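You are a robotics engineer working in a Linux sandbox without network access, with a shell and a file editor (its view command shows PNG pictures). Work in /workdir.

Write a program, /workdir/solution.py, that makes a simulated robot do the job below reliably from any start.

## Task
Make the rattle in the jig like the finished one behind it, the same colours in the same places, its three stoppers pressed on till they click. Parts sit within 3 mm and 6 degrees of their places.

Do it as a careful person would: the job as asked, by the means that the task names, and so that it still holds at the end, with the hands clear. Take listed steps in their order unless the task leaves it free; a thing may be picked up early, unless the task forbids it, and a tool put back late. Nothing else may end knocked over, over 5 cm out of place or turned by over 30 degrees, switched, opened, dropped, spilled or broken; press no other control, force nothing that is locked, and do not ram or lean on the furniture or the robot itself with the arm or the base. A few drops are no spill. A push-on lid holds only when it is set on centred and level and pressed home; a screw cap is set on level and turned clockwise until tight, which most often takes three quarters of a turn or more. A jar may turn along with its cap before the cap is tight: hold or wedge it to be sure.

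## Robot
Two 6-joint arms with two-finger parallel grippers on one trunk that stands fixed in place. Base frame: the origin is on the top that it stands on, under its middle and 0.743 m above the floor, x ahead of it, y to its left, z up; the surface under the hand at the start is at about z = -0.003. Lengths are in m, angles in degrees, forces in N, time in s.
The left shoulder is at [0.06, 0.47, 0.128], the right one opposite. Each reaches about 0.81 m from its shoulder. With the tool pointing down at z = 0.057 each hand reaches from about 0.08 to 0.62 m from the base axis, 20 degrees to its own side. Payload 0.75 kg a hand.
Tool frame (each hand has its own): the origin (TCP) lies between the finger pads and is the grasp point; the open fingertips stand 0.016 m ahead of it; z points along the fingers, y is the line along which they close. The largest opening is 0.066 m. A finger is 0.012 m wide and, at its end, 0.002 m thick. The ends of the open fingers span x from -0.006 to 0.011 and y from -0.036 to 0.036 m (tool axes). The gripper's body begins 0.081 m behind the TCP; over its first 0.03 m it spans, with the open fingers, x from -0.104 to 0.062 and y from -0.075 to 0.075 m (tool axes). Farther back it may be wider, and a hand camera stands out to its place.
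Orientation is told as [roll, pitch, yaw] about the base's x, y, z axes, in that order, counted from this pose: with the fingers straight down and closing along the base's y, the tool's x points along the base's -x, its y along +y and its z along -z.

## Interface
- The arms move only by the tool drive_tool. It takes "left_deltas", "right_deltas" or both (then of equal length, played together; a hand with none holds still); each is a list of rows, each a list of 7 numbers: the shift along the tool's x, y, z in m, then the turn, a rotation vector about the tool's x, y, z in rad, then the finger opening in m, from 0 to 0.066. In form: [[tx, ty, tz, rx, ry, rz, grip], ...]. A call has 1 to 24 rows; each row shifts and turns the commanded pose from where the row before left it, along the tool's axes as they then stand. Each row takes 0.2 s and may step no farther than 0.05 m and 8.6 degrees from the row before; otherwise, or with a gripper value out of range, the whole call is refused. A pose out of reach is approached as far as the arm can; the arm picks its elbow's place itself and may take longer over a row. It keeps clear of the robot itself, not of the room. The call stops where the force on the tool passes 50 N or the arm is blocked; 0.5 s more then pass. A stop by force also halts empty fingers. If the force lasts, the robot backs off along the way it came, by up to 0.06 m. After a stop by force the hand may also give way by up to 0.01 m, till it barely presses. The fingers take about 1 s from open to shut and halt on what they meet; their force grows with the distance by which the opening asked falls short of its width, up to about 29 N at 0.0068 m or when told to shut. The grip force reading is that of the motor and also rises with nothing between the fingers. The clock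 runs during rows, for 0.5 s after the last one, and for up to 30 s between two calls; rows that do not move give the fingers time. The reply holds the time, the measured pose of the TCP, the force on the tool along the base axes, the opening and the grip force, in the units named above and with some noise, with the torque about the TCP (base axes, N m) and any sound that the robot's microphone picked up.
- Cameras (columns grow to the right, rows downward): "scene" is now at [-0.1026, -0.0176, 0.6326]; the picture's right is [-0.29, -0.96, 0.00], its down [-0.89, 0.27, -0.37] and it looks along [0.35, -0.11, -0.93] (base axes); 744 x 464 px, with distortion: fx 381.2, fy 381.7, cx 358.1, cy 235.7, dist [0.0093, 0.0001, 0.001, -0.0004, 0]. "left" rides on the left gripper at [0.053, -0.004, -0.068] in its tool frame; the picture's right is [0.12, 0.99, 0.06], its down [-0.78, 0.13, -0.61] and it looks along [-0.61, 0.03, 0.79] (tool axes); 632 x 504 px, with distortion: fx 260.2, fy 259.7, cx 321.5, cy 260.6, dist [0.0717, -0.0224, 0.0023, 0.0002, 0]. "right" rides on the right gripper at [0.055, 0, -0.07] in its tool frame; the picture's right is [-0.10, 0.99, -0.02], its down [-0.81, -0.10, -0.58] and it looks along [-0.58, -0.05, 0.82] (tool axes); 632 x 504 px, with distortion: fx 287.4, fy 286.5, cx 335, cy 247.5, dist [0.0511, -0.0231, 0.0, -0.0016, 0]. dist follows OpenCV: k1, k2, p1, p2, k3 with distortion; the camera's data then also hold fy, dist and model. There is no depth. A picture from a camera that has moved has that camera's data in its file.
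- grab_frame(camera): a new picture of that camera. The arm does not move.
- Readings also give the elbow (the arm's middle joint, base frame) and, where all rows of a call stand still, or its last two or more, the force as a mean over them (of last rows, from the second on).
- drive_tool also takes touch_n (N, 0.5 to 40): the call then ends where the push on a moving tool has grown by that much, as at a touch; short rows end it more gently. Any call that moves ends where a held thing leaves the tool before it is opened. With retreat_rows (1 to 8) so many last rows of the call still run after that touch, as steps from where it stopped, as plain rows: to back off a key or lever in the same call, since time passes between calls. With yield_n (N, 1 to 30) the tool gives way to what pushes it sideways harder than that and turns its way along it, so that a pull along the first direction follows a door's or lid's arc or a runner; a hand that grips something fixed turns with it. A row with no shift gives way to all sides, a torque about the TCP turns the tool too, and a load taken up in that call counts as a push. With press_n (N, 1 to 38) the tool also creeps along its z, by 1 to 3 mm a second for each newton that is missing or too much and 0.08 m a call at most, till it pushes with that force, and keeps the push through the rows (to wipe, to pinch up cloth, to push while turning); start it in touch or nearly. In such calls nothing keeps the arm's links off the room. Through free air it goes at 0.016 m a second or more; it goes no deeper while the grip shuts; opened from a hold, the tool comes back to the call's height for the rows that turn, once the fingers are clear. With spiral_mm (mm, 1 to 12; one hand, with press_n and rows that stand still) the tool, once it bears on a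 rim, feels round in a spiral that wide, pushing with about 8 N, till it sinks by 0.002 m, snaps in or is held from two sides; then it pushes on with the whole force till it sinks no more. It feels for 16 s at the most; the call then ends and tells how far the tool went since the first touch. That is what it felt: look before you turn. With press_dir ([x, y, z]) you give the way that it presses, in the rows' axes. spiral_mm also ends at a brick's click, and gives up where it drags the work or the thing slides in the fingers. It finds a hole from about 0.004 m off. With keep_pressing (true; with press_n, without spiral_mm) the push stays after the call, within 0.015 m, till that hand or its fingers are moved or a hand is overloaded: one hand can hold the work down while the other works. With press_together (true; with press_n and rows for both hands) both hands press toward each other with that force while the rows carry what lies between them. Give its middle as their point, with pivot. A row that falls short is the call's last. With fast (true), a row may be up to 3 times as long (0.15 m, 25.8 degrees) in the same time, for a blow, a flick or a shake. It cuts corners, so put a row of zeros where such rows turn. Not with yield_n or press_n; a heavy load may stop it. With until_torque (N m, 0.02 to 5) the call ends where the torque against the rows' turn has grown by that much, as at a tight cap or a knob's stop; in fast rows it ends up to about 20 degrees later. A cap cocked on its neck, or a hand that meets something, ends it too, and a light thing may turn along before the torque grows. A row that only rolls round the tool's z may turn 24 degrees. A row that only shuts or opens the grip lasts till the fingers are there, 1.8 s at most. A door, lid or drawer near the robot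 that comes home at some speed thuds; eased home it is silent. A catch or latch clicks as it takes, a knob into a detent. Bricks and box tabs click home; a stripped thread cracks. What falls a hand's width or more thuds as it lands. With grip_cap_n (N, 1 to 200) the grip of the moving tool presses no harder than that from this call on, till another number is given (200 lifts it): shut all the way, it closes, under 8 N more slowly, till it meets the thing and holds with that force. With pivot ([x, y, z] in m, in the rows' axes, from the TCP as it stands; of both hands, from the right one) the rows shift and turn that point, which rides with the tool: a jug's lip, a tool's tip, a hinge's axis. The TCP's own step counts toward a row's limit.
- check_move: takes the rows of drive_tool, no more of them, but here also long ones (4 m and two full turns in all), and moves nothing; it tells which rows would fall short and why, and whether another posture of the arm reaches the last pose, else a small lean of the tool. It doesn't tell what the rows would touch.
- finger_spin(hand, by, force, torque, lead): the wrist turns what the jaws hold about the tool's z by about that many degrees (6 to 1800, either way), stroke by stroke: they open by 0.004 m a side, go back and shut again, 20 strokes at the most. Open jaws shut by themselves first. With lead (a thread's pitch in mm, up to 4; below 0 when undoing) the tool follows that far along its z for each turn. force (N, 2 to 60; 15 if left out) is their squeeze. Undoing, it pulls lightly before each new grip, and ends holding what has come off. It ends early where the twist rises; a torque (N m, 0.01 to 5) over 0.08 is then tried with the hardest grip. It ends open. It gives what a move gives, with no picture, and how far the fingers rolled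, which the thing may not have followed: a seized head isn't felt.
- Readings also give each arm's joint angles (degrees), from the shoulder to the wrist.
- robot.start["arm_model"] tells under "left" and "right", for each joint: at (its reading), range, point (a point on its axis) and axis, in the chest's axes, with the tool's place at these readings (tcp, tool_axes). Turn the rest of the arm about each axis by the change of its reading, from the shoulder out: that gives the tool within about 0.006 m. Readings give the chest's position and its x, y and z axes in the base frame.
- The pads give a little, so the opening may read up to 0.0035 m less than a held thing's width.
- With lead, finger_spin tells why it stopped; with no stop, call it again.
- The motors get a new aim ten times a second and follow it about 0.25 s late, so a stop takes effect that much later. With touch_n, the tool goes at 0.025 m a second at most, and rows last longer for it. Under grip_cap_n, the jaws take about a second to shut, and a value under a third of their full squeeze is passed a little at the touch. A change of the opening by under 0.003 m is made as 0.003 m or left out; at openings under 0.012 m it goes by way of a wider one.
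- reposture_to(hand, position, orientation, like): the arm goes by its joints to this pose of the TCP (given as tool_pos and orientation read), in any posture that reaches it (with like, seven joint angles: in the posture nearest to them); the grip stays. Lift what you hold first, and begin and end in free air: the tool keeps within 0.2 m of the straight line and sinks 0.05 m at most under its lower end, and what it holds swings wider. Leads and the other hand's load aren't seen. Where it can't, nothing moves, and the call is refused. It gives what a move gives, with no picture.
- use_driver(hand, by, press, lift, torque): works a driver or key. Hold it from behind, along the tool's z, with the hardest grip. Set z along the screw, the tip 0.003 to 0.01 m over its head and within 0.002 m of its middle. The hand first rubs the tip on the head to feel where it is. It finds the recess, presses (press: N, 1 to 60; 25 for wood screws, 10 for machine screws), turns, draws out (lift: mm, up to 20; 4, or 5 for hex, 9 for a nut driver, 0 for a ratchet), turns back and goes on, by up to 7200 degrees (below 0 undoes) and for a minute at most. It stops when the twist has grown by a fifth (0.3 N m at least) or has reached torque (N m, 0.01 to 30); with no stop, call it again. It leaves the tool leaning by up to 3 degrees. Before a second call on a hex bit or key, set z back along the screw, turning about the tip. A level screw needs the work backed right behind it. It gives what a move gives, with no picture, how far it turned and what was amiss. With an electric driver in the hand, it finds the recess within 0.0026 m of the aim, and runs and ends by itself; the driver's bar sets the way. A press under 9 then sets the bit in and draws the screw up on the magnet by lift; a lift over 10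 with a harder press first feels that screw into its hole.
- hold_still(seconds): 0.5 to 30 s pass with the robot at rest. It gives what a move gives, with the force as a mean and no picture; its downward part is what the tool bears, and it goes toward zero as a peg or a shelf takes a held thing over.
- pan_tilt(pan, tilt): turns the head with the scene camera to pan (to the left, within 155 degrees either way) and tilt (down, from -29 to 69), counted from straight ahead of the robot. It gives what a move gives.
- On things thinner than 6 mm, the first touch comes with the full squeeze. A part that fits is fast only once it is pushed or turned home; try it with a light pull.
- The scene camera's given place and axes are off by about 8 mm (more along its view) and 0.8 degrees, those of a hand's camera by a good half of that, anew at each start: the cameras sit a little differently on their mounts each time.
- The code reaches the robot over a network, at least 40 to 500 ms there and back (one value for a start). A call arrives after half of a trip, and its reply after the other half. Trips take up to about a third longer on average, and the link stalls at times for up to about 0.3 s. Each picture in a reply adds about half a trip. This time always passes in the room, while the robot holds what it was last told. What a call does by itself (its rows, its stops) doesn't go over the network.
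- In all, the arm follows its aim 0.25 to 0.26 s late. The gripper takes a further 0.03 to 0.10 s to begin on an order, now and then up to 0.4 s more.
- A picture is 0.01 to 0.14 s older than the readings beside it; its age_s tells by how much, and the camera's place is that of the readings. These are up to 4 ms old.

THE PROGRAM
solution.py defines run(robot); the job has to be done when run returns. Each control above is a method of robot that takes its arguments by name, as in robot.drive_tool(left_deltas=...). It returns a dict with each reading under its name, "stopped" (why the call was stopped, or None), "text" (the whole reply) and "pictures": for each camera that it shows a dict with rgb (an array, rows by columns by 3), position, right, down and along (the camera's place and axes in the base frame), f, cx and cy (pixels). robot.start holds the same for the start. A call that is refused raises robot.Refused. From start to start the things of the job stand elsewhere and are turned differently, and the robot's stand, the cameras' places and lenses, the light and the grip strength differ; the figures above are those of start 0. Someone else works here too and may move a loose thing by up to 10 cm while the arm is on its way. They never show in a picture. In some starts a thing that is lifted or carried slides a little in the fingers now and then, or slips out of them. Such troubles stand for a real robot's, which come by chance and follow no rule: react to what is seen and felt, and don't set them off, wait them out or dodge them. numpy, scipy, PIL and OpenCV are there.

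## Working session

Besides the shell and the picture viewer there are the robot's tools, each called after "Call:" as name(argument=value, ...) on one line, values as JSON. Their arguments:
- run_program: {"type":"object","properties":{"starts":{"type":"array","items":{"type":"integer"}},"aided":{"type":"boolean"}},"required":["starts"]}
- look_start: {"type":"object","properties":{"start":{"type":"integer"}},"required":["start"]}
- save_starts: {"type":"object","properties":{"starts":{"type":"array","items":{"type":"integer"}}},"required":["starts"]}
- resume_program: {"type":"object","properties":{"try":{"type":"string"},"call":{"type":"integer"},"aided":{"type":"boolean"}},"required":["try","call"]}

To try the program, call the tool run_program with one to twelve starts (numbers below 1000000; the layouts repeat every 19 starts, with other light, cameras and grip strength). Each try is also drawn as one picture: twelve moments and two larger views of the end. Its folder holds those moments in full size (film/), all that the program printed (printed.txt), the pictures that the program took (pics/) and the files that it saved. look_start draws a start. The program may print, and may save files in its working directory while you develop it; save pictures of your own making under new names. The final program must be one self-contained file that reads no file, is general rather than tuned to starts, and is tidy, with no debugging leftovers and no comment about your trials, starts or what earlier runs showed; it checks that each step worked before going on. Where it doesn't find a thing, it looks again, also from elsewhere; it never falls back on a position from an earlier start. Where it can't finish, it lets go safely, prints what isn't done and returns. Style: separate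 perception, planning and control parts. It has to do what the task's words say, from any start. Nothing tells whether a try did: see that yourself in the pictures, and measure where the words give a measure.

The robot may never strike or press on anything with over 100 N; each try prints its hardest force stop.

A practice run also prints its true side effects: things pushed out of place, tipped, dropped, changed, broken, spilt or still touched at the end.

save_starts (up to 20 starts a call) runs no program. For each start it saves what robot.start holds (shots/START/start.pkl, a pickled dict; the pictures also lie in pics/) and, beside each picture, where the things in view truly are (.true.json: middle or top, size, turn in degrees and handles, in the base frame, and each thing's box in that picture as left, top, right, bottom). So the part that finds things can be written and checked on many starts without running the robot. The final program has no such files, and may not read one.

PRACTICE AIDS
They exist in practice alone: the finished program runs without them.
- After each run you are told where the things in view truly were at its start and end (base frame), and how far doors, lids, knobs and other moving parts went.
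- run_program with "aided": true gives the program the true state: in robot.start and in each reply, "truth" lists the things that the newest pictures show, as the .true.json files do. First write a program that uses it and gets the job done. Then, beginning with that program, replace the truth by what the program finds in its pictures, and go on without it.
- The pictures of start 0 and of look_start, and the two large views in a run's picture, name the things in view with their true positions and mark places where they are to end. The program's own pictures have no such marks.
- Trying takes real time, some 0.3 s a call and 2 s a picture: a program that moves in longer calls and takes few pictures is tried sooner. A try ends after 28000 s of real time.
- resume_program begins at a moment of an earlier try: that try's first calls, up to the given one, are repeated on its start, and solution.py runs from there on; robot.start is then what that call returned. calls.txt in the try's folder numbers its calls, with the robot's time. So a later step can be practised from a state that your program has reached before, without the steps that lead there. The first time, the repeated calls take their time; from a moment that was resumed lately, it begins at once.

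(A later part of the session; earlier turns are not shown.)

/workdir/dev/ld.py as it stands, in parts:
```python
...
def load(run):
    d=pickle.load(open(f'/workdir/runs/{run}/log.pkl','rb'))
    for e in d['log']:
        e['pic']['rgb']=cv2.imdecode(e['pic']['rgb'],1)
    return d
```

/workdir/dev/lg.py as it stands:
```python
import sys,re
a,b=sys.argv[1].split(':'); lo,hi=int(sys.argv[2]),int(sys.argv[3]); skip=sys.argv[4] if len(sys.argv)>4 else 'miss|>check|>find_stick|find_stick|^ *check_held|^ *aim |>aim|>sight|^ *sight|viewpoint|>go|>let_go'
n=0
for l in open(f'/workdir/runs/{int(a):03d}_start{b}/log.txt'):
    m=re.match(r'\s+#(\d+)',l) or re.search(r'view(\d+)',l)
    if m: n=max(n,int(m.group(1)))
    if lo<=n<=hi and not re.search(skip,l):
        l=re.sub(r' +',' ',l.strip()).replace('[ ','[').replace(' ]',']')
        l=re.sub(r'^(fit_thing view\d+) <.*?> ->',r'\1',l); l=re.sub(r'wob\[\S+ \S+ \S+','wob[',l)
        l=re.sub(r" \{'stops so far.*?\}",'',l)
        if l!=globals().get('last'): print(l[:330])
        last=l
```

```bash
cd /workdir && python3 dev/lg.py 20:5 295 320 'miss|find_stick|viewpoint|>go'
```

```text
#295 t414 r n3 [394.8 -221.1 68.4] [-2.6, -0.6, 0.0] F [-2.4, -1.8, -0.5] w29.2>28.8/0.1 {'grip_cap_n': 200}
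#296 t416 r n4 [393. -221.7 89.5] [-2.9, 0.1, 0.0] F [-1.4, 0.1, -9.1] w29.2>28.8/0.1
>seated blue 2
learn_from_jig view297 -> [389.6 -105.5 -3.5]y-88t[-0. 0.] 286/300 wob[ -0. 0.1 -0.1 0.1 0.8 0.2] tab-3.3 s1.000 0.1s
fit_thing view297 <blue [393.3 -214.7 35.] ax[-1.4 1. 57.3] q0.92> 59/64 sw-0.11 0.0s
seated -> True 0.1s
mount -> True 2.4s
>mount yellow 0
>find yellow
>inspect [276. 117.7 21.1]
#298 t419 r n13 [258.2 -477. 238.4] [-0.3, 0.7, -1.8] F [9.5, 1.3, 4.0] w29.2>28.8/0.1
go -> [262.6 -470. 239.5]y0t[0. 0.] 0.0s
#299 t423 l n17 [322.5 103.3 90.4] [-1.6, -1.2, -59.5] F [-8.3, 11.9, -2.5] w66.0>65.7/0.0
go -> [323.5 114. 90.6]y-58t[0. 0.] 0.0s
#301 t425 l n6 [252.6 65.2 88.6] [-2.6, -1.2, -59.6] F [6.0, -9.9, -4.2] w66.0>65.7/0.1
go -> [255.3 72.1 90.6]y-58t[0. 0.] 0.0s
fit_thing view300 <wood [303.8 182.1 -5.6] ax[-0. 0. 57.3] q1.00> 75/75 sw0.15 0.0s
locate_part view300 red [326. 157.7 10.7] -> <red [324.7 156.9 18.2] ax[0.7 -0.2 57.3] q0.99> 126/128 sw0.25 0.0s
fit_thing view302 <red [325.8 157.7 19.1] ax[0.5 0.3 57.3] q0.99> 127/128 sw0.26 0.0s
locate_part view300 red [384. 9.7 10.7] -> <red [391.7 6.3 0.6] ax[-0.1 0.5 -57.3] q0.72> 58/64 sw-1.09 0.1s
fit_thing view302 <red [384.6 19.1 13.5] ax[-0.5 0.8 -57.3] q0.90> 38/42 sw-1.24 0.0s
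locate_part view300 yellow [278. 113.7 10.7] -> <yellow [275.9 116.4 12.9] ax[-0.4 -0.4 -57.3] q0.96> 60/64 sw0.25 0.1s
fit_thing view302 <yellow [276.4 116.9 14.9] ax[-0. -0.4 -57.3] q1.00> 64/64 sw0.14 0.0s
inspect -> [<red [325.8 157.7 19.1] ax[0.5 0.3 57.3] q2.99> <yellow [276.4 116.9 14.9] ax[-0. -0.4 -57.3] q2.98> <red [384.6 19.1 13.5] ax[-0.5 0.8 -57.3] q2.75>] 1.1s
find -> <yellow [276.4 116.9 14.9] ax[-0. -0.4 -57.3] q4.00> 1.1s
>pick <yellow [276.4 116.9 14.9] ax[-0. -0.4 -57.3] q4.00>
>approach <yellow [276.4 116.9 14.9] ax[-0. -0.4 -57.3] q4.00>
#303 t430 l n8 [277.6 116.9 53.2] [-1.8, -35.3, -49.6] F [-0.7, -2.5, 5.9] w44.8>44.6/0.1
go -> [274.5 119.2 46.3]y-51t[20.3 -24.8] 0.0s
approach -> <grasp [274.5 119.2 24.3]y-51t[20.3 -24.8] w45 c23.6> 0.6s
>sight <yellow [276.4 116.9 14.9] ax[-0. -0.4 -57.3] q4.00> 0.008
fit_thing view304 <yellow [276. 116.3 17.1] ax[-0.9 1. -57.3] q0.64> 41/64 sw-0.15 0.0s
sight -> <yellow [276. 116.3 17.1] ax[-0.9 1. -57.3] q0.64> 0.0s
#305 t431 l n1 [274.1 114.4 43.3] [-1.8, -35.2, -49.2] F [-0.9, 1.0, 4.2] w44.8>44.6/0.1
#306 t432 l n1 [274. 115.4 42.5] [-1.1, -35.0, -49.6] F [1.4, 0.3, 2.9] w44.8>44.6/0.0
#307 t433 l n4 [273.3 115.5 30.7] [-1.9, -34.8, -49.5] F [-1.6, -2.9, 4.4] w44.8>44.6/0.0
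>sight <yellow [276. 116.3 17.1] ax[-0.9 1. -57.3] q0.64> 0.004
fit_thing view308 <yellow [275.8 116. 18.4] ax[-0.9 1.4 -57.3] q0.72> 46/64 sw0.23 0.0s
sight -> <yellow [275.8 116. 18.4] ax[-0.9 1.4 -57.3] q0.72> 0.0s
#309 t434 l n1 [276.1 116.8 30.6] [-2.1, -35.0, -48.7] F [-0.4, -0.2, 4.2] w44.8>44.6/0.0
#310 t435 l n1 [274.9 116. 30.] [-1.9, -35.1, -49.3] F [-2.2, 2.3, 4.3] w44.8>44.6/0.1
#311 t436 l n1 [273.7 115.4 29.4] [-2.0, -34.9, -49.9] F [-3.9, 2.7, 4.0] w44.8>45.0/0.3
#312 t437 l n1 [273.8 115.5 29.4] [-1.9, -34.9, -50.1] F [-3.4, 3.4, 6.3] w44.8>45.0/0.2
#313 t438 l n1 [275.8 115.6 30.2] [-1.9, -35.3, -49.3] F [-1.7, 0.4, 4.2] w44.8>44.6/0.0
#314 t439 l n1 [274.6 115.1 30.] [-2.1, -35.1, -49.4] F [-1.7, 0.9, 1.3] w44.8>44.6/0.1
>sight <yellow [275.8 116. 18.4] ax[-0.9 1.4 -57.3] q0.72> 0.004
fit_thing view315 <yellow [276.1 116.2 19.4] ax[-0.1 1.3 -57.3] q0.70> 45/64 sw0.51 0.0s
sight -> <yellow [276.1 116.2 19.4] ax[-0.1 1.3 -57.3] q0.70> 0.0s
#316 t441 l n3 [273.6 115.1 29.7] [-2.3, -35.1, -50.0] F [-0.1, 1.5, 2.6] w23.8>30.1/10.2 {'grip_cap_n': 12}
#317 t442 l n3 [273.6 115.1 29.7] [-2.3, -35.1, -50.0] F [0.5, 0.9, 1.8] w23.8>30.1/9.6 {'grip_cap_n': 12}
#318 t444 l n4 [274.4 112.4 60.3] [-2.7, -35.6, -49.5] F [1.8, -0.2, -11.1] w23.8>30.1/9.6
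>check_held
fit_thing view319 <yellow [275.4 113.2 50.1] ax[0.2 -1.5 -57.3] q0.95> 40/42 sw0.28 0.0s
held <yellow [1.4 0.1 8.2] ax[31.5 0.1 47.9] q0.95>
check_held -> view319 0.0s
>set_down
>lay
#320 t450 l n24 [243.6 -4.2 53.1] [-2.4, 33.3, -128.0] F [-4.5, 24.6, -0.5] w23.8>30.1/9.9
```

```bash
cd /workdir/dev && cat pics.py; python3 pics.py 20:5 300 302 315 319; python3 - <<'E'
import json,glob
for s in range(38):
    seen={}
    for f in glob.glob(f'/workdir/shots/{s}/**/*.true.json',recursive=True):
        d=json.load(open(f))
        L=d if isinstance(d,list) else d.get('things',d)
        for t in L:
            seen[t['name']]=t
    print(s,[(k,v.get('tilt')) for k,v in seen.items() if abs(v.get('tilt') or 0)>3 and 'finished' not in k])
E
```

```text
from rec import *
import sys
ims=[]
for n in sys.argv[2:]:
    im=cv2.imread(picfile(sys.argv[1],int(n))); cv2.putText(im,n,(5,20),0,.7,(255,0,255),2); ims.append(im)
cv2.imwrite('v.png',mont(ims,min(3,len(ims))))
0 []
1 [('white bead', 90), ('black bead', 180)]
2 []
3 []
4 []
5 []
6 []
7 []
8 []
9 []
10 []
11 [('blue bead', 180)]
12 []
13 []
14 []
15 []
16 [('black bead', 90)]
17 []
18 [('blue bead', 180)]
19 []
20 [('white bead', 90), ('black bead', 180)]
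21 []
22 []
23 []
24 []
25 []
26 []
27 []
28 []
29 []
30 [('blue bead', 180)]
31 []
32 []
33 []
34 []
35 [('black bead', 90)]
36 []
37 [('blue bead', 180)]
```

View /workdir/dev/v.png

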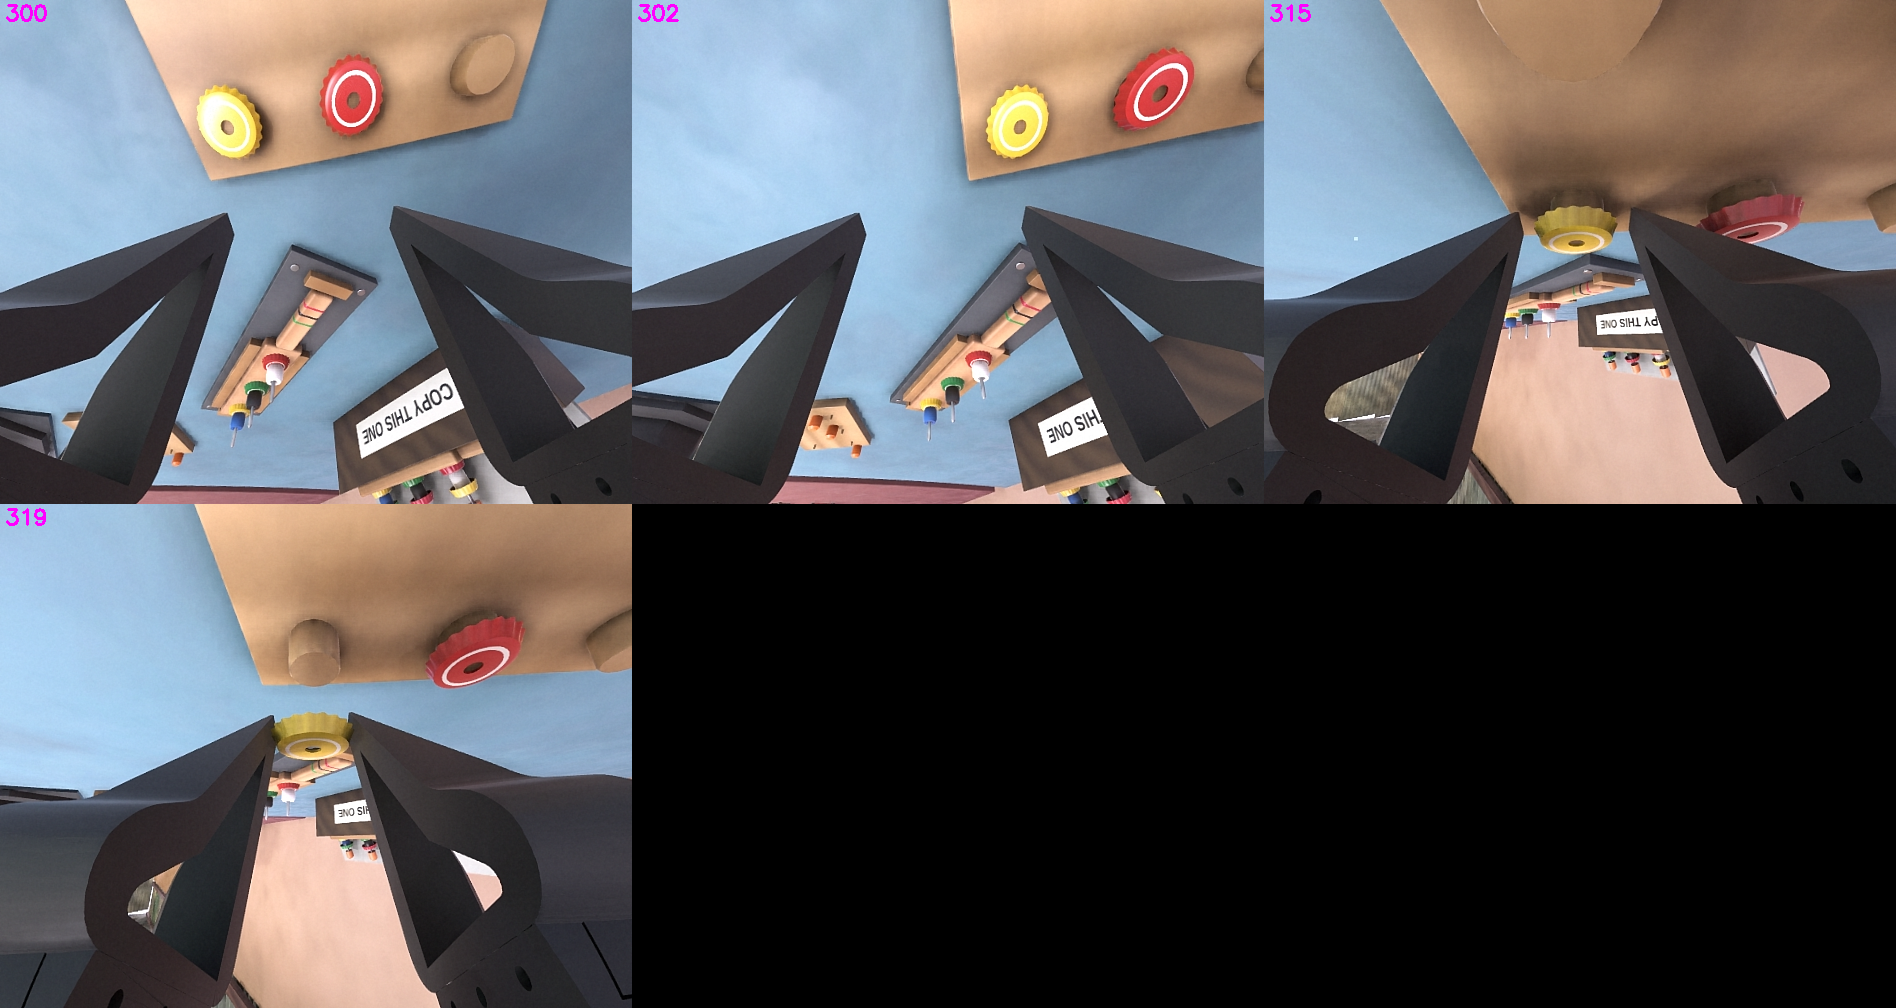

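```bash
cd /workdir/dev && python3 pics.py 20:5 334 344 353 363 377 383; tail -30 ../runs/020_start5/printed.txt | cut -c1-300
```

```text
Not done: the yellow bottle top did not get onto pin 1. The three pins hold [2, 2, 2] of their 4 parts each.
calls 666 cpu 80 filled [2, 2, 2] 359pick 371pick 425pick 439pick 452pick 467pick 531pick 543pick 576pick
```

View /workdir/dev/v.png

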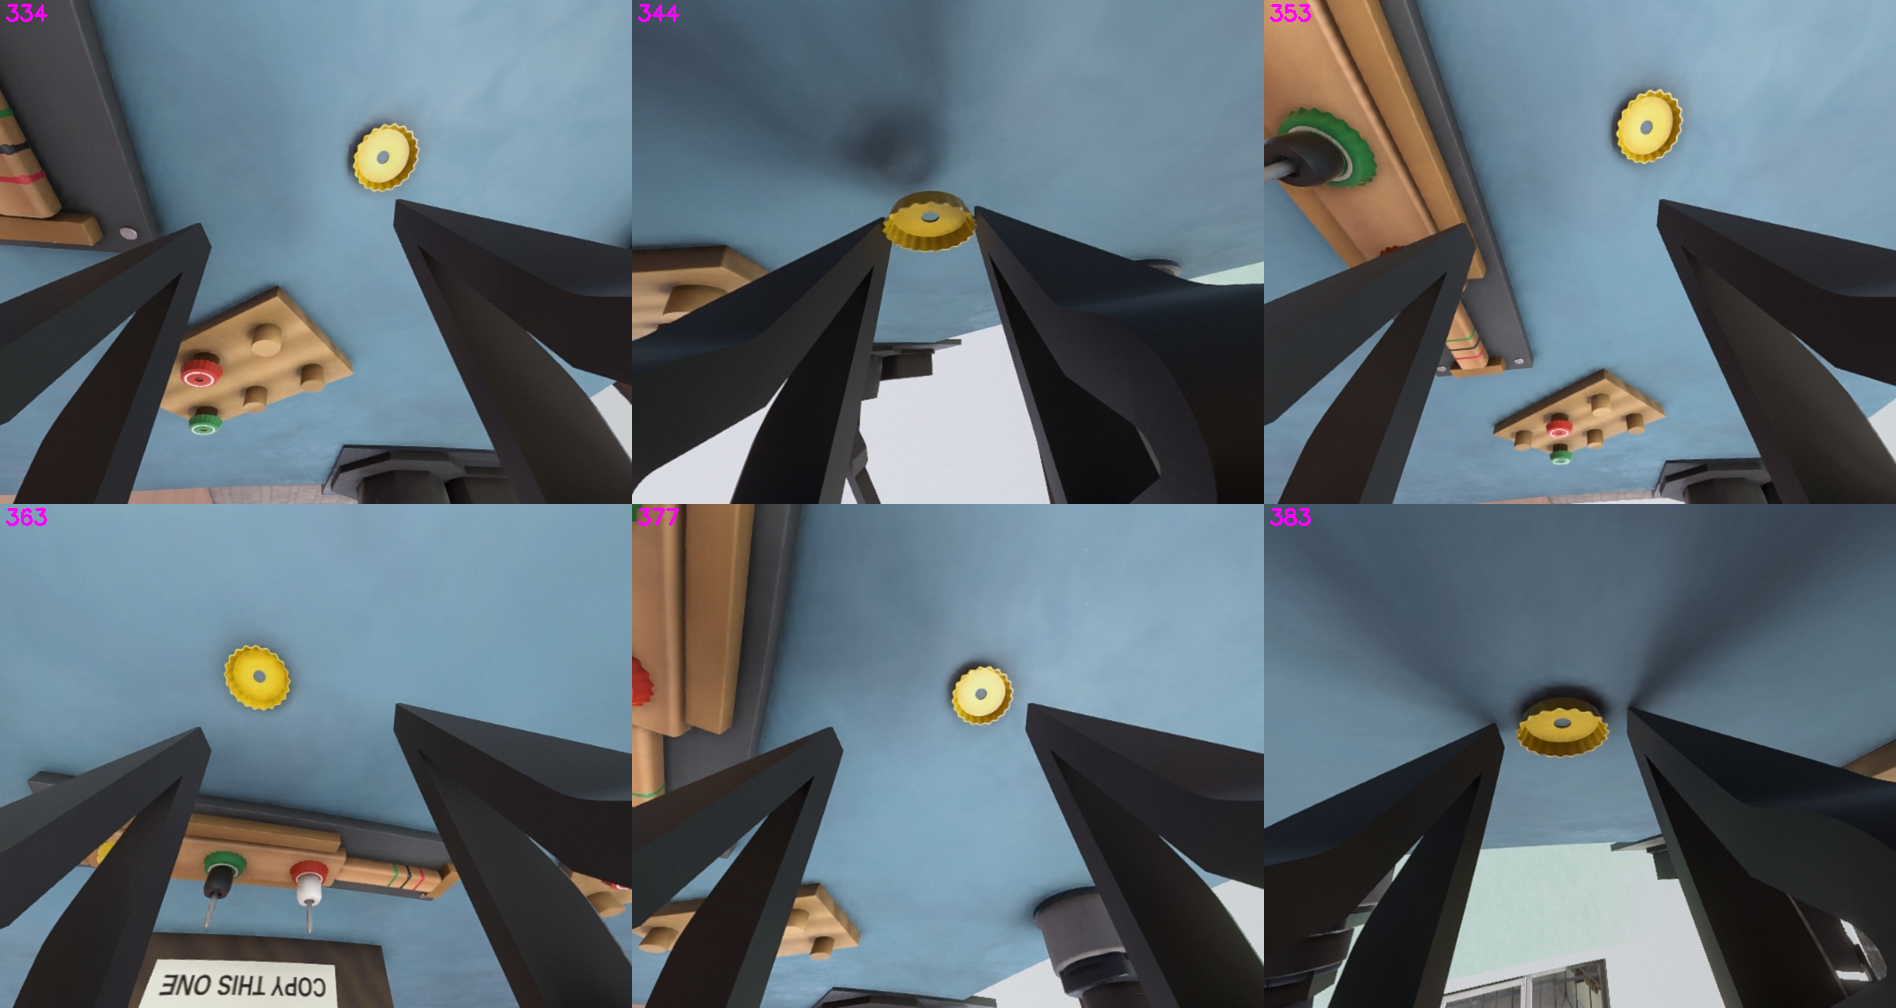

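```bash
cd /workdir && python3 dev/lg.py 20:4 44 75 'miss|find_stick|viewpoint|>go|go ->|sight|locate_part' | cut -c1-220; cd dev; python3 pics.py 20:4 44 55 61 227 229 225
```

```text
#45 t100 l n6 [447.1 304.8 61.] [4.6, 0.9, -20.6] F [-4.4, 1.8, -3.6] w66.0>66.1/0.0
fit_thing view44 <wood [402.9 296.2 -5.5] ax[0. 0. 57.3] q0.93> 54/58 sw0.08 0.0s
fit_thing view46 <red [433.5 355.5 17.7] ax[0.3 0.4 57.3] q0.94> 120/128 sw0.31 0.0s
fit_thing view46 <yellow [432.9 294.7 17.6] ax[0.6 -0.3 57.3] q1.00> 128/128 sw0.52 0.0s
fit_thing view44 <green [435. 236.7 17.4] ax[0.1 -0.2 57.3] q0.00> 0/1 sw0.00 0.0s
inspect -> [<yellow [432.9 294.7 17.6] ax[0.6 -0.3 57.3] q2.97> <red [433.5 355.5 17.7] ax[0.3 0.4 57.3] q2.90>] 1.8s
find -> <red [433.5 355.5 17.7] ax[0.3 0.4 57.3] q4.00> 3.7s
>pick <red [433.5 355.5 17.7] ax[0.3 0.4 57.3] q4.00>
>approach <red [433.5 355.5 17.7] ax[0.3 0.4 57.3] q4.00>
#47 t106 l n5 [424.8 354.6 38.2] [4.1, 1.3, -17.8] F [0.9, -0.7, 5.4] w43.0>43.0/0.1
approach -> <grasp [436.2 354.8 27.2]y-14t[0. 0.] w43 c0.2> 0.7s
fit_thing view48 <red [434.1 355.3 17.6] ax[0.8 0.4 57.3] q0.99> 127/128 sw0.26 0.0s
#49 t107 l n1 [425.4 354.4 30.3] [4.1, 1.8, -18.1] F [0.6, -0.2, 5.4] w43.0>43.0/0.2
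#50 t109 l n5 [425.9 355. 17.5] [4.1, 1.5, -18.3] F [2.2, -1.7, 11.1] w43.0>43.0/0.0
fit_thing view51 <red [434.7 355.6 17.4] ax[0.2 -0. 57.3] q0.91> 117/128 sw0.29 0.0s
#52 t110 l n1 [426.8 354.2 17.1] [3.8, 1.1, -18.5] F [4.4, -0.6, 20.1] w43.0>42.7/0.0
fit_thing view53 <red [435. 355.6 17.2] ax[0.2 0. 57.3] q0.89> 114/128 sw0.26 0.0s
fit_thing view54 <red [435.1 355.6 17.1] ax[0.2 -0. 57.3] q0.89> 114/128 sw0.18 0.0s
fit_thing view55 <red [435.3 355.5 17.1] ax[0.1 -0.1 57.3] q0.89> 114/128 sw0.25 0.0s
#56 t115 l n3 [428.2 356.2 17.2] [3.9, 0.8, -18.3] F [3.4, 1.3, 16.7] w22.0>23.1/7.8 {'grip_cap_n': 12}
#57 t116 l n3 [428.3 356.2 17.2] [3.9, 0.8, -18.3] F [3.9, 0.9, 16.0] w22.0>22.7/6.7 {'grip_cap_n': 12}
!! pick Mishap('the fingers have not closed squarely on the part')
>recover
#58 t118 l n3 [429.3 357.6 17.2] [4.0, 0.6, -18.2] F [4.0, 2.4, 15.8] w40.0>39.2/0.0 {'grip_cap_n': 200}
#59 t119 l n4 [427.2 357.1 38.5] [4.2, 1.7, -17.9] F [0.7, -0.9, -8.3] w40.0>39.5/0.0
>mount red 0
>find red
>inspect [433.5 355.5 17.7]
#60 t122 l n8 [465. 398.4 71.8] [4.6, -0.5, 15.0] F [-11.4, 2.3, -1.2] w66.0>65.8/0.1
#62 t124 l n6 [443.6 327.6 70.6] [4.8, -1.2, 14.4] F [14.5, -6.3, -1.5] w66.0>65.8/0.1
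fit_thing view61 <wood [404.6 294.7 -5.5] ax[0. 0. 57.3] q0.86> 38/44 sw0.04 0.0s
fit_thing view63 <red [435.3 353.9 12.5] ax[0.5 0.9 -57.3] q0.95> 61/64 sw0.47 0.0s
fit_thing view61 <yellow [434. 293.4 17.7] ax[0.5 0.2 57.3] q0.23> 7/8 sw-0.07 0.0s
fit_thing view61 <green [436.3 235.7 17.7] ax[0. 0. 57.3] q0.00> 0/1 sw0.00 0.0s
inspect -> [<red [435.3 353.9 12.5] ax[0.5 0.9 -57.3] q2.95>] 2.4s
find -> <red [435.3 353.9 12.5] ax[0.5 0.9 -57.3] q4.00> 2.4s
>pick <red [435.3 353.9 12.5] ax[0.5 0.9 -57.3] q4.00>
>approach <red [435.3 353.9 12.5] ax[0.5 0.9 -57.3] q4.00>
#64 t130 l n8 [425.8 354.4 34.] [2.4, -3.4, 49.5] F [1.0, -1.5, 5.6] w43.0>42.7/0.0
approach -> <grasp [437. 356.1 22.]y53t[0. 0.] w43 c31.6> 0.6s
fit_thing view65 <red [437. 356.1 14.8] ax[1. 1.7 -57.3] q0.91> 58/64 sw-0.04 0.0s
#66 t132 l n1 [426.8 358.4 25.1] [3.3, -3.0, 49.3] F [-10.6, 3.0, 2.6] w43.0>42.7/0.1
#67 t133 l n4 [430.1 357.7 17.3] [2.6, -3.4, 49.2] F [2.5, -1.3, 17.5] w43.0>42.3/0.2
fit_thing view68 <red [437.6 356.5 14.5] ax[2. 3.1 -57.2] q0.83> 53/64 sw-0.15 0.0s
fit_thing view69 <red [437.8 356.7 14.2] ax[2.6 4.1 -57.1] q0.88> 56/64 sw-0.14 0.0s
fit_thing view70 <red [438.2 356.9 13.8] ax[2.8 5.1 -57.] q0.89> 57/64 sw-0.23 0.0s
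fit_thing view71 <red [438.3 356.9 13.5] ax[3. 5.9 -56.9] q0.91> 58/64 sw-0.16 0.0s
#72 t141 l n3 [429.4 359.4 17.4] [2.6, -3.4, 48.9] F [-1.9, 1.4, 18.2] w22.0>24.8/9.9 {'grip_cap_n': 12}
#73 t142 l n3 [429.4 359.5 17.4] [2.6, -3.4, 48.9] F [3.0, 1.4, 18.3] w22.0>24.1/9.6 {'grip_cap_n': 12}
!! pick Mishap('the fingers have not closed squarely on the part')
>recover
#74 t144 l n3 [429.3 359.6 17.6] [2.6, -3.4, 48.9] F [-5.6, 2.2, 12.8] w40.0>39.5/0.2 {'grip_cap_n': 200}
#75 t145 l n4 [429.5 359.1 40.4] [3.2, -3.1, 49.0] F [0.1, -0.3, -8.1] w40.0>39.5/0.0
>mount red 0
>find red
>inspect [435.3 353.9 12.5]Traceback (most recent call last):
  File "/workdir/dev/pics.py", line 5, in <module>
    im=cv2.imread(picfile(sys.argv[1],int(n))); cv2.putText(im,n,(5,20),0,.7,(255,0,255),2); ims.append(im)
                  ~~~~~~~^^^^^^^^^^^^^^^^^^^^
  File "/workdir/dev/rec.py", line 13, in picfile
    def picfile(r,n): return picmap(r)[n]
                             ~~~~~~~~~^^^
KeyError: 227
```

```bash
cd /workdir && python3 dev/lg.py 20:4 222 231 'miss|find_stick|viewpoint|>go|go ->|^ *#|locate_part' | cut -c1-220; cd dev; python3 pics.py 20:4 44 55 61 63 71 229
```

```text
fit_thing view224 <wood [411.5 294. -5.6] ax[0. -0. 57.3] q0.99> 67/68 sw-0.20 0.0s
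fit_thing view226 <yellow [440.3 294.8 16.8] ax[-0.3 0.4 57.3] q0.00> 0/1 sw0.00 0.0s
fit_thing view226 <yellow [381. 232.4 16.3] ax[-0.7 -0.8 57.3] q0.00> 0/1 sw0.00 0.0s
fit_thing view226 <green [445.1 233.8 17.2] ax[0.5 -0.7 57.3] q0.94> 120/128 sw0.34 0.0s
inspect -> [<green [445.1 233.8 17.2] ax[0.5 -0.7 57.3] q2.97>] 1.8s
find -> <green [445.1 233.8 17.2] ax[0.5 -0.7 57.3] q4.00> 1.8s
>pick <green [445.1 233.8 17.2] ax[0.5 -0.7 57.3] q4.00>
>approach <green [445.1 233.8 17.2] ax[0.5 -0.7 57.3] q4.00>
approach -> <grasp [444. 236.3 26.7]y-247t[0. 0.] w43 c2.2> 0.6s
>sight <green [445.1 233.8 17.2] ax[0.5 -0.7 57.3] q4.00> 0.008
fit_thing view229 <green [446.7 241.9 19.4] ax[-1.2 2.2 57.2] q0.30> 38/128 sw-0.03 0.0s
!! sight Mishap('the part is no longer where it was')
>recover
>mount green 1
>find green
>inspect [445.1 233.8 17.2]
```

View /workdir/dev/v.png

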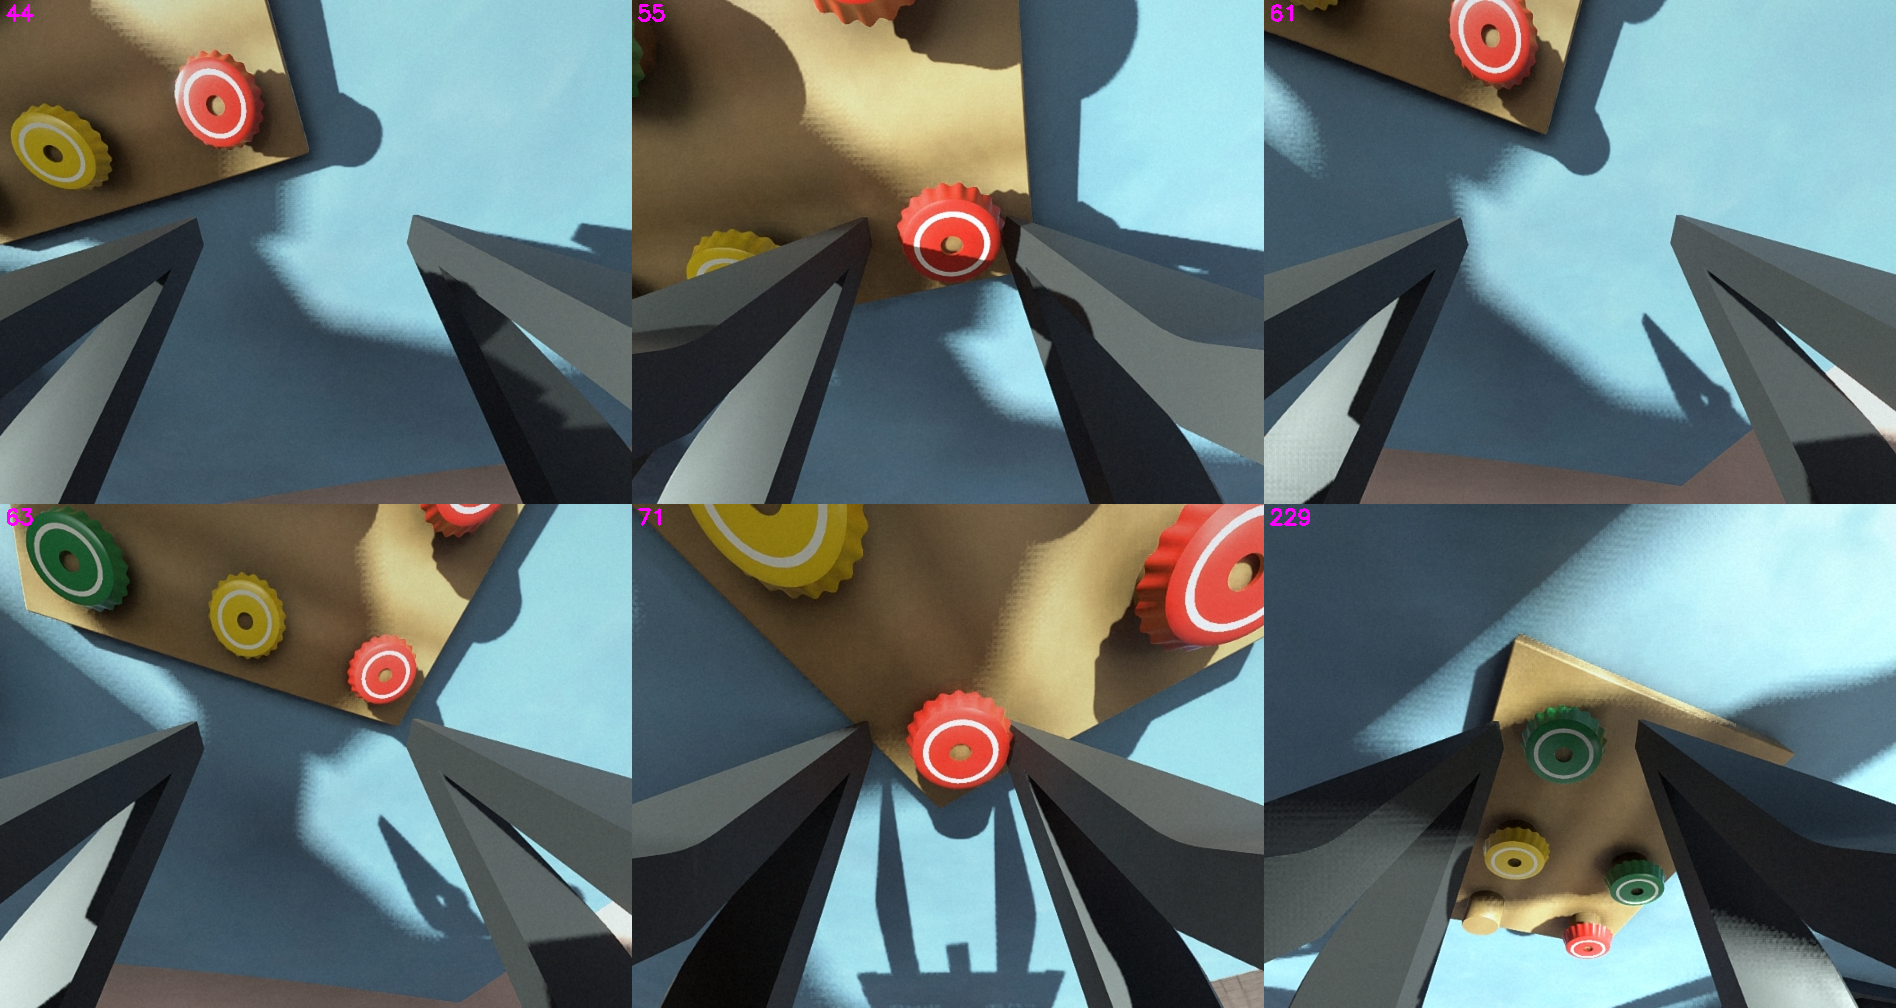

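```bash
cd /workdir && python3 dev/lg.py 20:4 0 43 'miss|find_stick|viewpoint|>go|go ->|^ *#|locate_part' | cut -c1-260; cat src/32*
```

```text
>find_jig_and_stand
>head_view 0 60
head_view -> view4 0.0s
learn_from_jig view4 [266.1 -3.4 -4.]y-90t[0. 0.] -> [266.1 -6.1 -5.]y-89t[0. -0.] 232/256 wob[ -0. -0.1 -0.2 0. 0. 0.] tab-4.7 s0.951 0.1s
find_stand view4 -> True 0.0s
find_jig_and_stand -> True 0.7s
>calibrate right
learn_from_fingers view7 -> True 82/92 sw0.00 0.0s
learn_from_jig view7 [242.7 -22.5 -4.7]y-87t[0. 0.] -> None 217/381 wob[ -0. -0. -0. -0.3 -0.1 -0.] tab-4.5 s0.950 0.1s
learn_from_jig view9 [254.9 -24.9 -4.7]y-87t[0. 0.] -> [267.7 -9.8 -5.5]y-89t[0. 0.] 257/337 wob[ -0. -0. -0. -0.1 0. 0.] tab-5.5 s0.952 0.1s
learn_from_jig view11 -> [262.5 -7.1 -6.4]y-90t[0. -0.1] 446/526 wob[ 0.1 -0.1 -0.2 -0.2 0.2 -0.1] tab-6.3 s0.948 0.1s
learn_from_jig view14 -> [263.9 -6.9 -6.3]y-90t[0. 0.] 438/511 wob[ 0. 0.2 0. -0.4 0.1 -0.2] tab-6.3 s0.949 0.1s
learn_from_jig view16 -> [264.7 -7. -6.4]y-90t[0.1 -0.] 367/465 wob[ -0.1 0.1 0.3 -0.2 0.3 -0.2] tab-6.7 s0.949 0.1s
learn_from_jig view18 -> [265.2 -7.4 -7.7]y-90t[0. 0.1] 287/370 wob[ -0.1 -0.1 -0. -0.2 0.5 -0.2] tab-7.6 s0.949 0.1s
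calibrate -> True 1.0s
>calibrate left
learn_from_fingers view21 -> True 71/92 sw0.01 0.0s
learn_from_jig view21 [265.3 11.5 -7.6]y-91t[0. 0.] -> None 223/378 wob[ -0.2 -0. -0.2 0. -0.2 0.1] tab-11.3 s0.950 0.1s
learn_from_jig view23 [267.8 6.1 -7.6]y-91t[0. 0.] -> [263.2 -6.2 -9.1]y-89t[-0. 0.] 407/524 wob[ -0. 0. -0.1 0.1 0.3 0.] tab-9.1 s0.949 0.1s
learn_from_jig view25 -> [269. -6. -10.1]y-90t[-0.1 -0.2] 160/203 wob[ 1.4 -0.4 -0.2 -0.5 0.3 0.] tab-9.6 s0.952 0.1s
learn_from_jig view28 -> None 257/457 wob[ 0.7 2.8 -0.1 -0.6 -0.7 0.1] tab-5.7 s0.947 0.1s
learn_from_jig view28 [258.9 -5.4 -9.6]y-90t[0. 0.] -> [260.3 -6.7 -6.9]y-89t[0.3 -0.1] 315/459 wob[ 0.8 3.3 -0.6 -0.3 -0.5 -0.] tab-6.1 s0.947 0.1s
learn_from_jig view30 -> [262.4 -3.9 -6.6]y-89t[-0. -0.] 422/523 wob[ 1. 2.3 -0.1 -0.4 -0.6 0.] tab-6.6 s0.940 0.1s
learn_from_jig view32 -> [262.8 -7.9 -5.2]y-90t[0.2 -0.] 392/491 wob[ -0. 1. 0.3 0.4 -0.2 0.2] tab-5.5 s0.942 0.1s
calibrate -> True 1.2s
>read_pattern
find_stand view35 -> True 0.0s
fit_thing view35 <orange [502.3 15.7 122.1] ax[19.5 0.3 53.9] q0.78> 50/64 sw-0.07 0.0s
fit_thing view35 <orange [502.2 -48.8 122.4] ax[19.6 0.2 53.8] q0.80> 51/64 sw-0.02 0.0s
fit_thing view35 <orange [501.5 -112.6 122.8] ax[19.6 0.2 53.9] q0.75> 48/64 sw-0.21 0.0s
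read_pattern view35 -> [[red white green orange] [green black red orange] [yellow blue green orange]] 0.0s
find_stand view37 -> True 0.0s
fit_thing view37 <orange [506.5 20.6 120.1] ax[19.5 0.2 53.9] q0.62> 40/64 sw-2.65 0.0s
fit_thing view37 <orange [504.2 -48.7 121.4] ax[19.6 0.2 53.8] q0.80> 51/64 sw-0.01 0.0s
fit_thing view37 <orange [503.7 -113.4 121.9] ax[19.6 0.2 53.8] q0.73> 47/64 sw-0.12 0.0s
read_pattern view37 -> [[red white yellow orange] [green black red orange] [yellow blue green orange]] 0.0s
find_stand view39 -> True 0.0s
fit_thing view39 <orange [501.7 15.8 121.9] ax[19.6 0.2 53.8] q0.78> 50/64 sw-0.07 0.0s
fit_thing view39 <orange [501.5 -48.6 122.3] ax[19.6 0.2 53.8] q0.77> 49/64 sw-0.12 0.0s
fit_thing view39 <orange [501.5 -112.5 122.6] ax[19.6 0.2 53.8] q0.77> 49/64 sw-0.14 0.0s
read_pattern view39 -> [[red white yellow orange] [green black red orange] [yellow blue green orange]] 0.0s
read_pattern -> True 0.3s
>mount red 0
>find red
>survey 0 60
>head_view 0 60
head_view -> view42 0.0s
learn_from_jig view42 -> [264.2 -7.2 -5.2]y-89t[-0. -0.] 206/256 wob[ -0.2 0.1 0.2 0.4 -0.2 0.2] tab-5.5 s0.942 0.1s
fit_thing view42 <wood [289.7 -284.2 -5.5] ax[0. 0. 57.3] q0.94> 141/150 sw-1.19 0.0s
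fit_thing view42 <wood [403.4 289.2 -5.5] ax[0. 0. 57.3] q0.86> 129/150 sw-1.37 0.0s
find_boards view42 -> True 1.1s
>inspect [436. 354. 8.5]
# ======================================================================================
# Perception: the jig, the boards and the calibration of arms and cameras
# ======================================================================================

JIG_BOXES = np.concatenate([[PLATE], RAILS, STICK, PINS])
JIG_WARMTH = np.array([0] + [1] * 6 + [0] * 3 + [-1])  # the last entry is the table
FIRST_PIN, SCREW = 7, -2


def first_hit(boxes, eye, points):
    """The box that each ray from the eye meets first (-1: none), and at what share of its way."""
    shares = (boxes - eye) / (points - eye + 1e-12)[:, None, None]
    enter, leave = shares.min(2).max(-1), shares.max(2).min(-1)
    enter = np.where((enter < leave) & (enter > 0), enter, np.inf)
    return np.where(np.isfinite(enter.min(1)), enter.argmin(1), -1), enter.min(1)


def seat(pin, layer):
    """The pose of a part on the stick."""
    return frame(origin=[PIN_X[pin], 0, SEATS[layer]])


def stack_bodies(pose, filled):
    """The parts on a stick that holds so many on each pin, as convex bodies."""
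    return [apply(pose @ seat(pin, layer), LAYERS[layer].points * 1.08)
            for pin, count in enumerate(filled) for layer in range(count)]


def jig_outline(eye, focal, filled):
    """The points of the jig's outline seen from the eye: tangents, outward ways, owners, signs."""
    pieces = []
    for owner, box in enumerate(JIG_BOXES[:5]):
        for axis, side, level in itertools.product((0, 1), repeat=3):
            along = np.arange(box[0, axis] + 2 * MM, box[1, axis] - MM, 4 * MM)
            points = np.tile([box[side, 0], box[side, 1], box[level, 2]], (len(along), 1))
            points[:, axis] = along
            pieces.append((points, np.eye(3)[axis], np.eye(3)[1 - axis] * (2 * side - 1) + UP * (2 * level - 1), owner))
    for number, x in enumerate(PIN_X):
        loop = silhouette(PIN + [x, 0, 0], eye, 50)
        bare = loop[:, 2] > np.r_[PADDLE_TOP, SEATS + [shape.half for shape in LAYERS]][filled[number]] + 3 * MM
        pieces.append((loop[bare], unit(np.roll(loop, 1, 0) - np.roll(loop, -1, 0))[bare],
                       (loop - loop.mean(0))[bare], FIRST_PIN + number))
    ring = circle(1.0, count=10)
    pieces += [(screw + SCREW_RADIUS * ring, np.cross(UP, ring), ring, SCREW) for screw in SCREWS]
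    points, tangents, outward = (np.vstack([np.broadcast_to(piece[k], piece[0].shape) for piece in pieces])
                                 for k in range(3))
    owners = np.concatenate([np.full(len(piece[0]), piece[3]) for piece in pieces])

    across = unit(np.cross(tangents, points - eye))
    outward = across * np.sign((across * outward).sum(1))[:, None]
    pixel = outward * length(points - eye)[:, None] / focal
    inside, beside, outside = (first_hit(JIG_BOXES, eye, points + k * pixel)[0] for k in (-1.5, 0.5, 3))
    signs = np.sign(JIG_WARMTH[inside] - JIG_WARMTH[outside])
    clean = (inside == owners) & (signs != 0) & (JIG_WARMTH[beside] == JIG_WARMTH[outside])
    seen = np.where(owners == SCREW, first_hit(JIG_BOXES, eye, points)[1] > 0.99, clean | (owners >= FIRST_PIN))
    seen &= (length(pixel) < 1.1 * MM) | ((owners >= 0) & (owners < FIRST_PIN))
    return points[seen], tangents[seen], outward[seen], owners[seen], signs[seen]


def match_from_above(view, boxes, levels, around, span, turns, scales=(1.0,)):
    """Find a flat pattern of warm and cool boxes near a pose: how well it matches, and its pose."""
    step = 4 * MM if view.name == "scene" else 3 * MM
    half = abs(boxes[..., :2]).max((0, 1)) + 0.016
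    height = boxes[0, 1, 2]
    grid = plane_grid(*half, step)
    pattern = np.full(grid.shape[:2], -0.7, np.float32)
    for box, level in zip(boxes, levels):
        pattern[((grid >= box[0]) & (grid <= box[1]))[..., :2].all(-1)] = level
    pattern = cv2.GaussianBlur(pattern, (0, 0), 0.8)
    warm = cv2.GaussianBlur(warmth(view.rgb), (0, 0), 0.8)
    warm[view.hidden > 0] = np.percentile(warm, 30)
    grid = plane_grid(*half + span, step, height)
    best = (-1.0, around)
    for angle, scale in itertools.product(turns, scales):
        pose = around @ frame(turn(z=angle) * scale)
        scores = cv2.matchTemplate(view.sample(view.project(apply(pose, grid)), warm), pattern, cv2.TM_CCOEFF_NORMED)
        _, score, _, place = cv2.minMaxLoc(scores)
        if score > best[0]:
            offset = (np.array(place) - (np.array(scores.shape[::-1]) - 1) / 2) * step
            best = (score, pose @ frame(origin=[*offset, 0]))
    return best


class Calibration:
    """A Gaussian estimate of the joints' offsets, the cameras' mounts and the jig's pose and scale."""

    JOINTS = {"left": slice(0, 6), "right": slice(6, 12)}
    MOUNT = {"left": slice(12, 18), "right": slice(18, 24), "scene": slice(24, 30)}
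    JIG = slice(30, 35)
    WOBBLE = slice(35, 41)  # what the model leaves unexplained in one picture
    PLAY = slice(41, 44)  # the stick's shift and turn between the rails

    def __init__(self, kinematics, brackets):
        self.kinematics, self.brackets = kinematics, brackets
        joints = np.radians([2.5, 0.7, 0.7, 5.0, 2.5, 3.5])
        mount = [0.8 * DEG] * 3 + [3 * MM, 3 * MM, 6 * MM]
        head = [0.8 * DEG] * 3 + [6 * MM, 6 * MM, 12 * MM]
        self.state = np.r_[np.zeros(30), 0.3, 0.0, -4 * MM, 0.0, 1.0]
        self.covariance = np.diag(np.r_[joints, joints, mount, mount, head, 0.3, 0.3, 5 * MM, 1.0, 0.05] ** 2)
        self.play = np.zeros(3)
        self.filled = [0, 0, 0]  # how many parts are on each pin

    @property
    def scale(self):
        return self.state[34]

    @property
    def table(self):
        return self.state[32]

    def offsets(self, side):
        return self.state[self.JOINTS[side]]

    def jig(self, values=None):
        """The jig's frame, with its scale."""
        x, y, z, yaw, scale = (self.state if values is None else values)[self.JIG]
        return frame(turn(z=yaw) * scale, [x, y, z])

    def stick(self, play=None):
        """The stick's frame within the jig's."""
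        x, y, angle = self.play if play is None else play
        return frame(turn(z=angle), [x, y - angle * PIN_X[1], 0])

    def mount(self, name, values):
        return self.brackets.get(name, np.eye(4)) @ twist(values[self.MOUNT[name]])

    def carrier(self, view, values):
        """The true pose of the tool or the head that carries a camera."""
        if view.name == "scene":
            return view.nominal
        return self.kinematics[view.name].forward(view.joints + values[self.JOINTS[view.name]])

    def place(self, view):
        """Give a view the best known poses of its camera and its tool."""
        if view.name != "scene":
            view.joints = self.kinematics[view.name].inverse(view.nominal @ invert(self.brackets[view.name]))
        view.tool = self.carrier(view, self.state)
        view.pose = view.tool @ self.mount(view.name, self.state)

    def learn_from_fingers(self, view):
        """Correct a hand camera's mount by the outline of the open fingers."""
        edges = [(TIP_FRONT, TIP_BACK - TIP_FRONT, [0, -1, 1], 10), (TIP_BACK, 0.04 * BACK_EDGE, [-1, -1, 0], 20),
                 (TIP_OUTER, 0.018 * OUTER_EDGE, [1, 0, 1], 16)]
        one = np.concatenate([[(start + [0, view.opening / 2, 0] + share * way, way, out)
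                               for share in np.linspace(0.12, 0.88, count)] for start, way, out, count in edges])
        points, tangents, outward = np.concatenate([one, one * [1, -1, 1]]).transpose(1, 0, 2)

        def to_pixels(values, some):
            return view.pixels(apply(invert(self.mount(view.name, values)), some))

        def measure(values, reach):
            found, drop = find_edges(view, to_pixels(values, points), normals, reach, lambda c: -brightness(c))
            return len(points), lambda v: ((to_pixels(v, points) - found) * normals).sum(1)[drop > 0.1]

        normals = outward_normals(lambda some: to_pixels(self.state, some), points, tangents, outward)
        light = cv2.GaussianBlur(brightness(view.rgb), (0, 0), 1.0)
        shifts = plane_grid(44, 44, 2)[..., :2].reshape(-1, 1, 2)
        rough = to_pixels(self.state, points)
        for pixels, ways in zip(np.split(rough, 2), np.split(normals, 2)):
            contrast = view.sample(pixels + shifts + 3 * ways, light) - view.sample(pixels + shifts - 3 * ways, light)
            pixels += shifts[np.clip(contrast, -0.4, 0.4).mean(1).argmax()]
        start, _ = solve(lambda v: (to_pixels(v, points) - rough).ravel() / 10, self.state, self.state,
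                         self.covariance, 10.0)
        fit = fit_outline(measure, start, self.state, self.covariance, (7, 4, 3))
        if fit.quality > 0.75:
            self.state, self.covariance = fit.values, fit.covariance
            self.place(view)
        return fit.quality > 0.75

    def learn_from_jig(self, view, rough=None):
        """Fit the jig's edges, from a rough pose if one is given; gives the stick's frame or None."""
        wobble = [0.15 * DEG] * 3 + [0.5 * MM] * 3 if view.name != "scene" else [0.2 * DEG] * 3 + [3 * MM] * 3
        mean = np.r_[self.state, np.zeros(6), self.play]
        covariance = block_diag(self.covariance, np.diag(np.r_[wobble, 0.4 * MM, 0.4 * MM, 0.2 * DEG] ** 2))

        def seen_from_camera(values):
            camera = self.carrier(view, values) @ twist(values[self.WOBBLE]) @ self.mount(view.name, values)
            return invert(camera) @ self.jig(values)

        def measure(values, reach):
            pose = seen_from_camera(values)
            outline = jig_outline(invert(pose)[:3, 3], view.focal[0], self.filled)
            pixels = view.pixels(apply(pose, outline[0]))
            uncovered = view.without(stack_bodies(view.pose @ pose, self.filled)).shows(pixels)
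            shown = np.where(outline[3] >= FIRST_PIN, view.shows(pixels), uncovered)
            if shown.sum() < 40:
                return 0, None
            points, tangents, outward, owners, signs = (column[shown] for column in outline)
            normals = outward_normals(lambda some: view.pixels(apply(pose, some)), points, tangents, outward)
            pins, screws = (owners >= FIRST_PIN)[:, None], (owners == SCREW)[:, None]

            def to_pixels(v):
                moved = np.where(pins, apply(self.stick(v[self.PLAY]), points), points)
                return view.pixels(apply(seen_from_camera(v), moved))

            def inwardness(colours):
                return np.select([pins, screws], [-length(chroma(colours)), 0.4 * brightness(colours)],
                                 signs[:, None] * warmth(colours))

            found, drop = find_edges(view, to_pixels(values), normals, reach, inwardness, 0.15 * pins)
            return len(points), lambda v: ((to_pixels(v) - found) * normals).sum(1)[drop > 0.04]

        start = mean
        if rough is not None:
            marks = corners(RAILS[0] * [1, 0, 1] + [[0, -0.04, 0], [0, 0.04, 0]])[::2]
            target = view.project(apply(rough, marks))
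            start, _ = solve(lambda v: (view.pixels(apply(seen_from_camera(v), marks)) - target).ravel() / 2,
                             mean, mean, covariance, 100.0, rounds=4)
        fit = fit_outline(measure, start, mean, covariance, (4, 3, 2) if view.name == "scene" else (10, 6, 4, 3))
        if fit.quality < 0.6 or fit.matched < 50:
            return None
        self.state, self.covariance, self.play = fit.values[:35], fit.covariance[:35, :35], fit.values[self.PLAY]
        self.place(view)
        return view.pose @ seen_from_camera(fit.values) @ self.stick()

    def find_jig(self, view):
        """Search the head camera's whole picture for the jig."""
        score, pose = match_from_above(view, JIG_BOXES[:7], JIG_WARMTH, frame(origin=[0.25, 0.0, self.table]),
                                       0.4, np.arange(0, 360, 4) * DEG)
        if score < 0.6:
            return False
        self.state[[30, 31, 33]] = *pose[:2, 3], heading(pose[:, 0])
        return self.track_jig(view, first=True) is not None

    def track_jig(self, view, first=False):
        """The stick's frame in a view, searched for if it is not where expected."""
        stick = None if first else self.learn_from_jig(view)
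        if stick is None:
            span, turns = (0.07, np.arange(-16, 17, 2)) if first else (0.024, np.arange(-4, 5, 2))
            score, pose = match_from_above(view, JIG_BOXES[:7], JIG_WARMTH, self.jig(), span, turns * DEG,
                                           (0.88, 0.94, 1.0, 1.06, 1.12))
            stick = self.learn_from_jig(view, pose) if score > 0.4 else None
        return stick


def finger_bodies(view):
    """The convex pieces of both fingers, in the base frame."""
    return [apply(view.tool, (piece + [0, view.opening / 2, 0]) * [1, way, 1])
            for piece in (BLADE, KNUCKLE) for way in (1, -1)]
```

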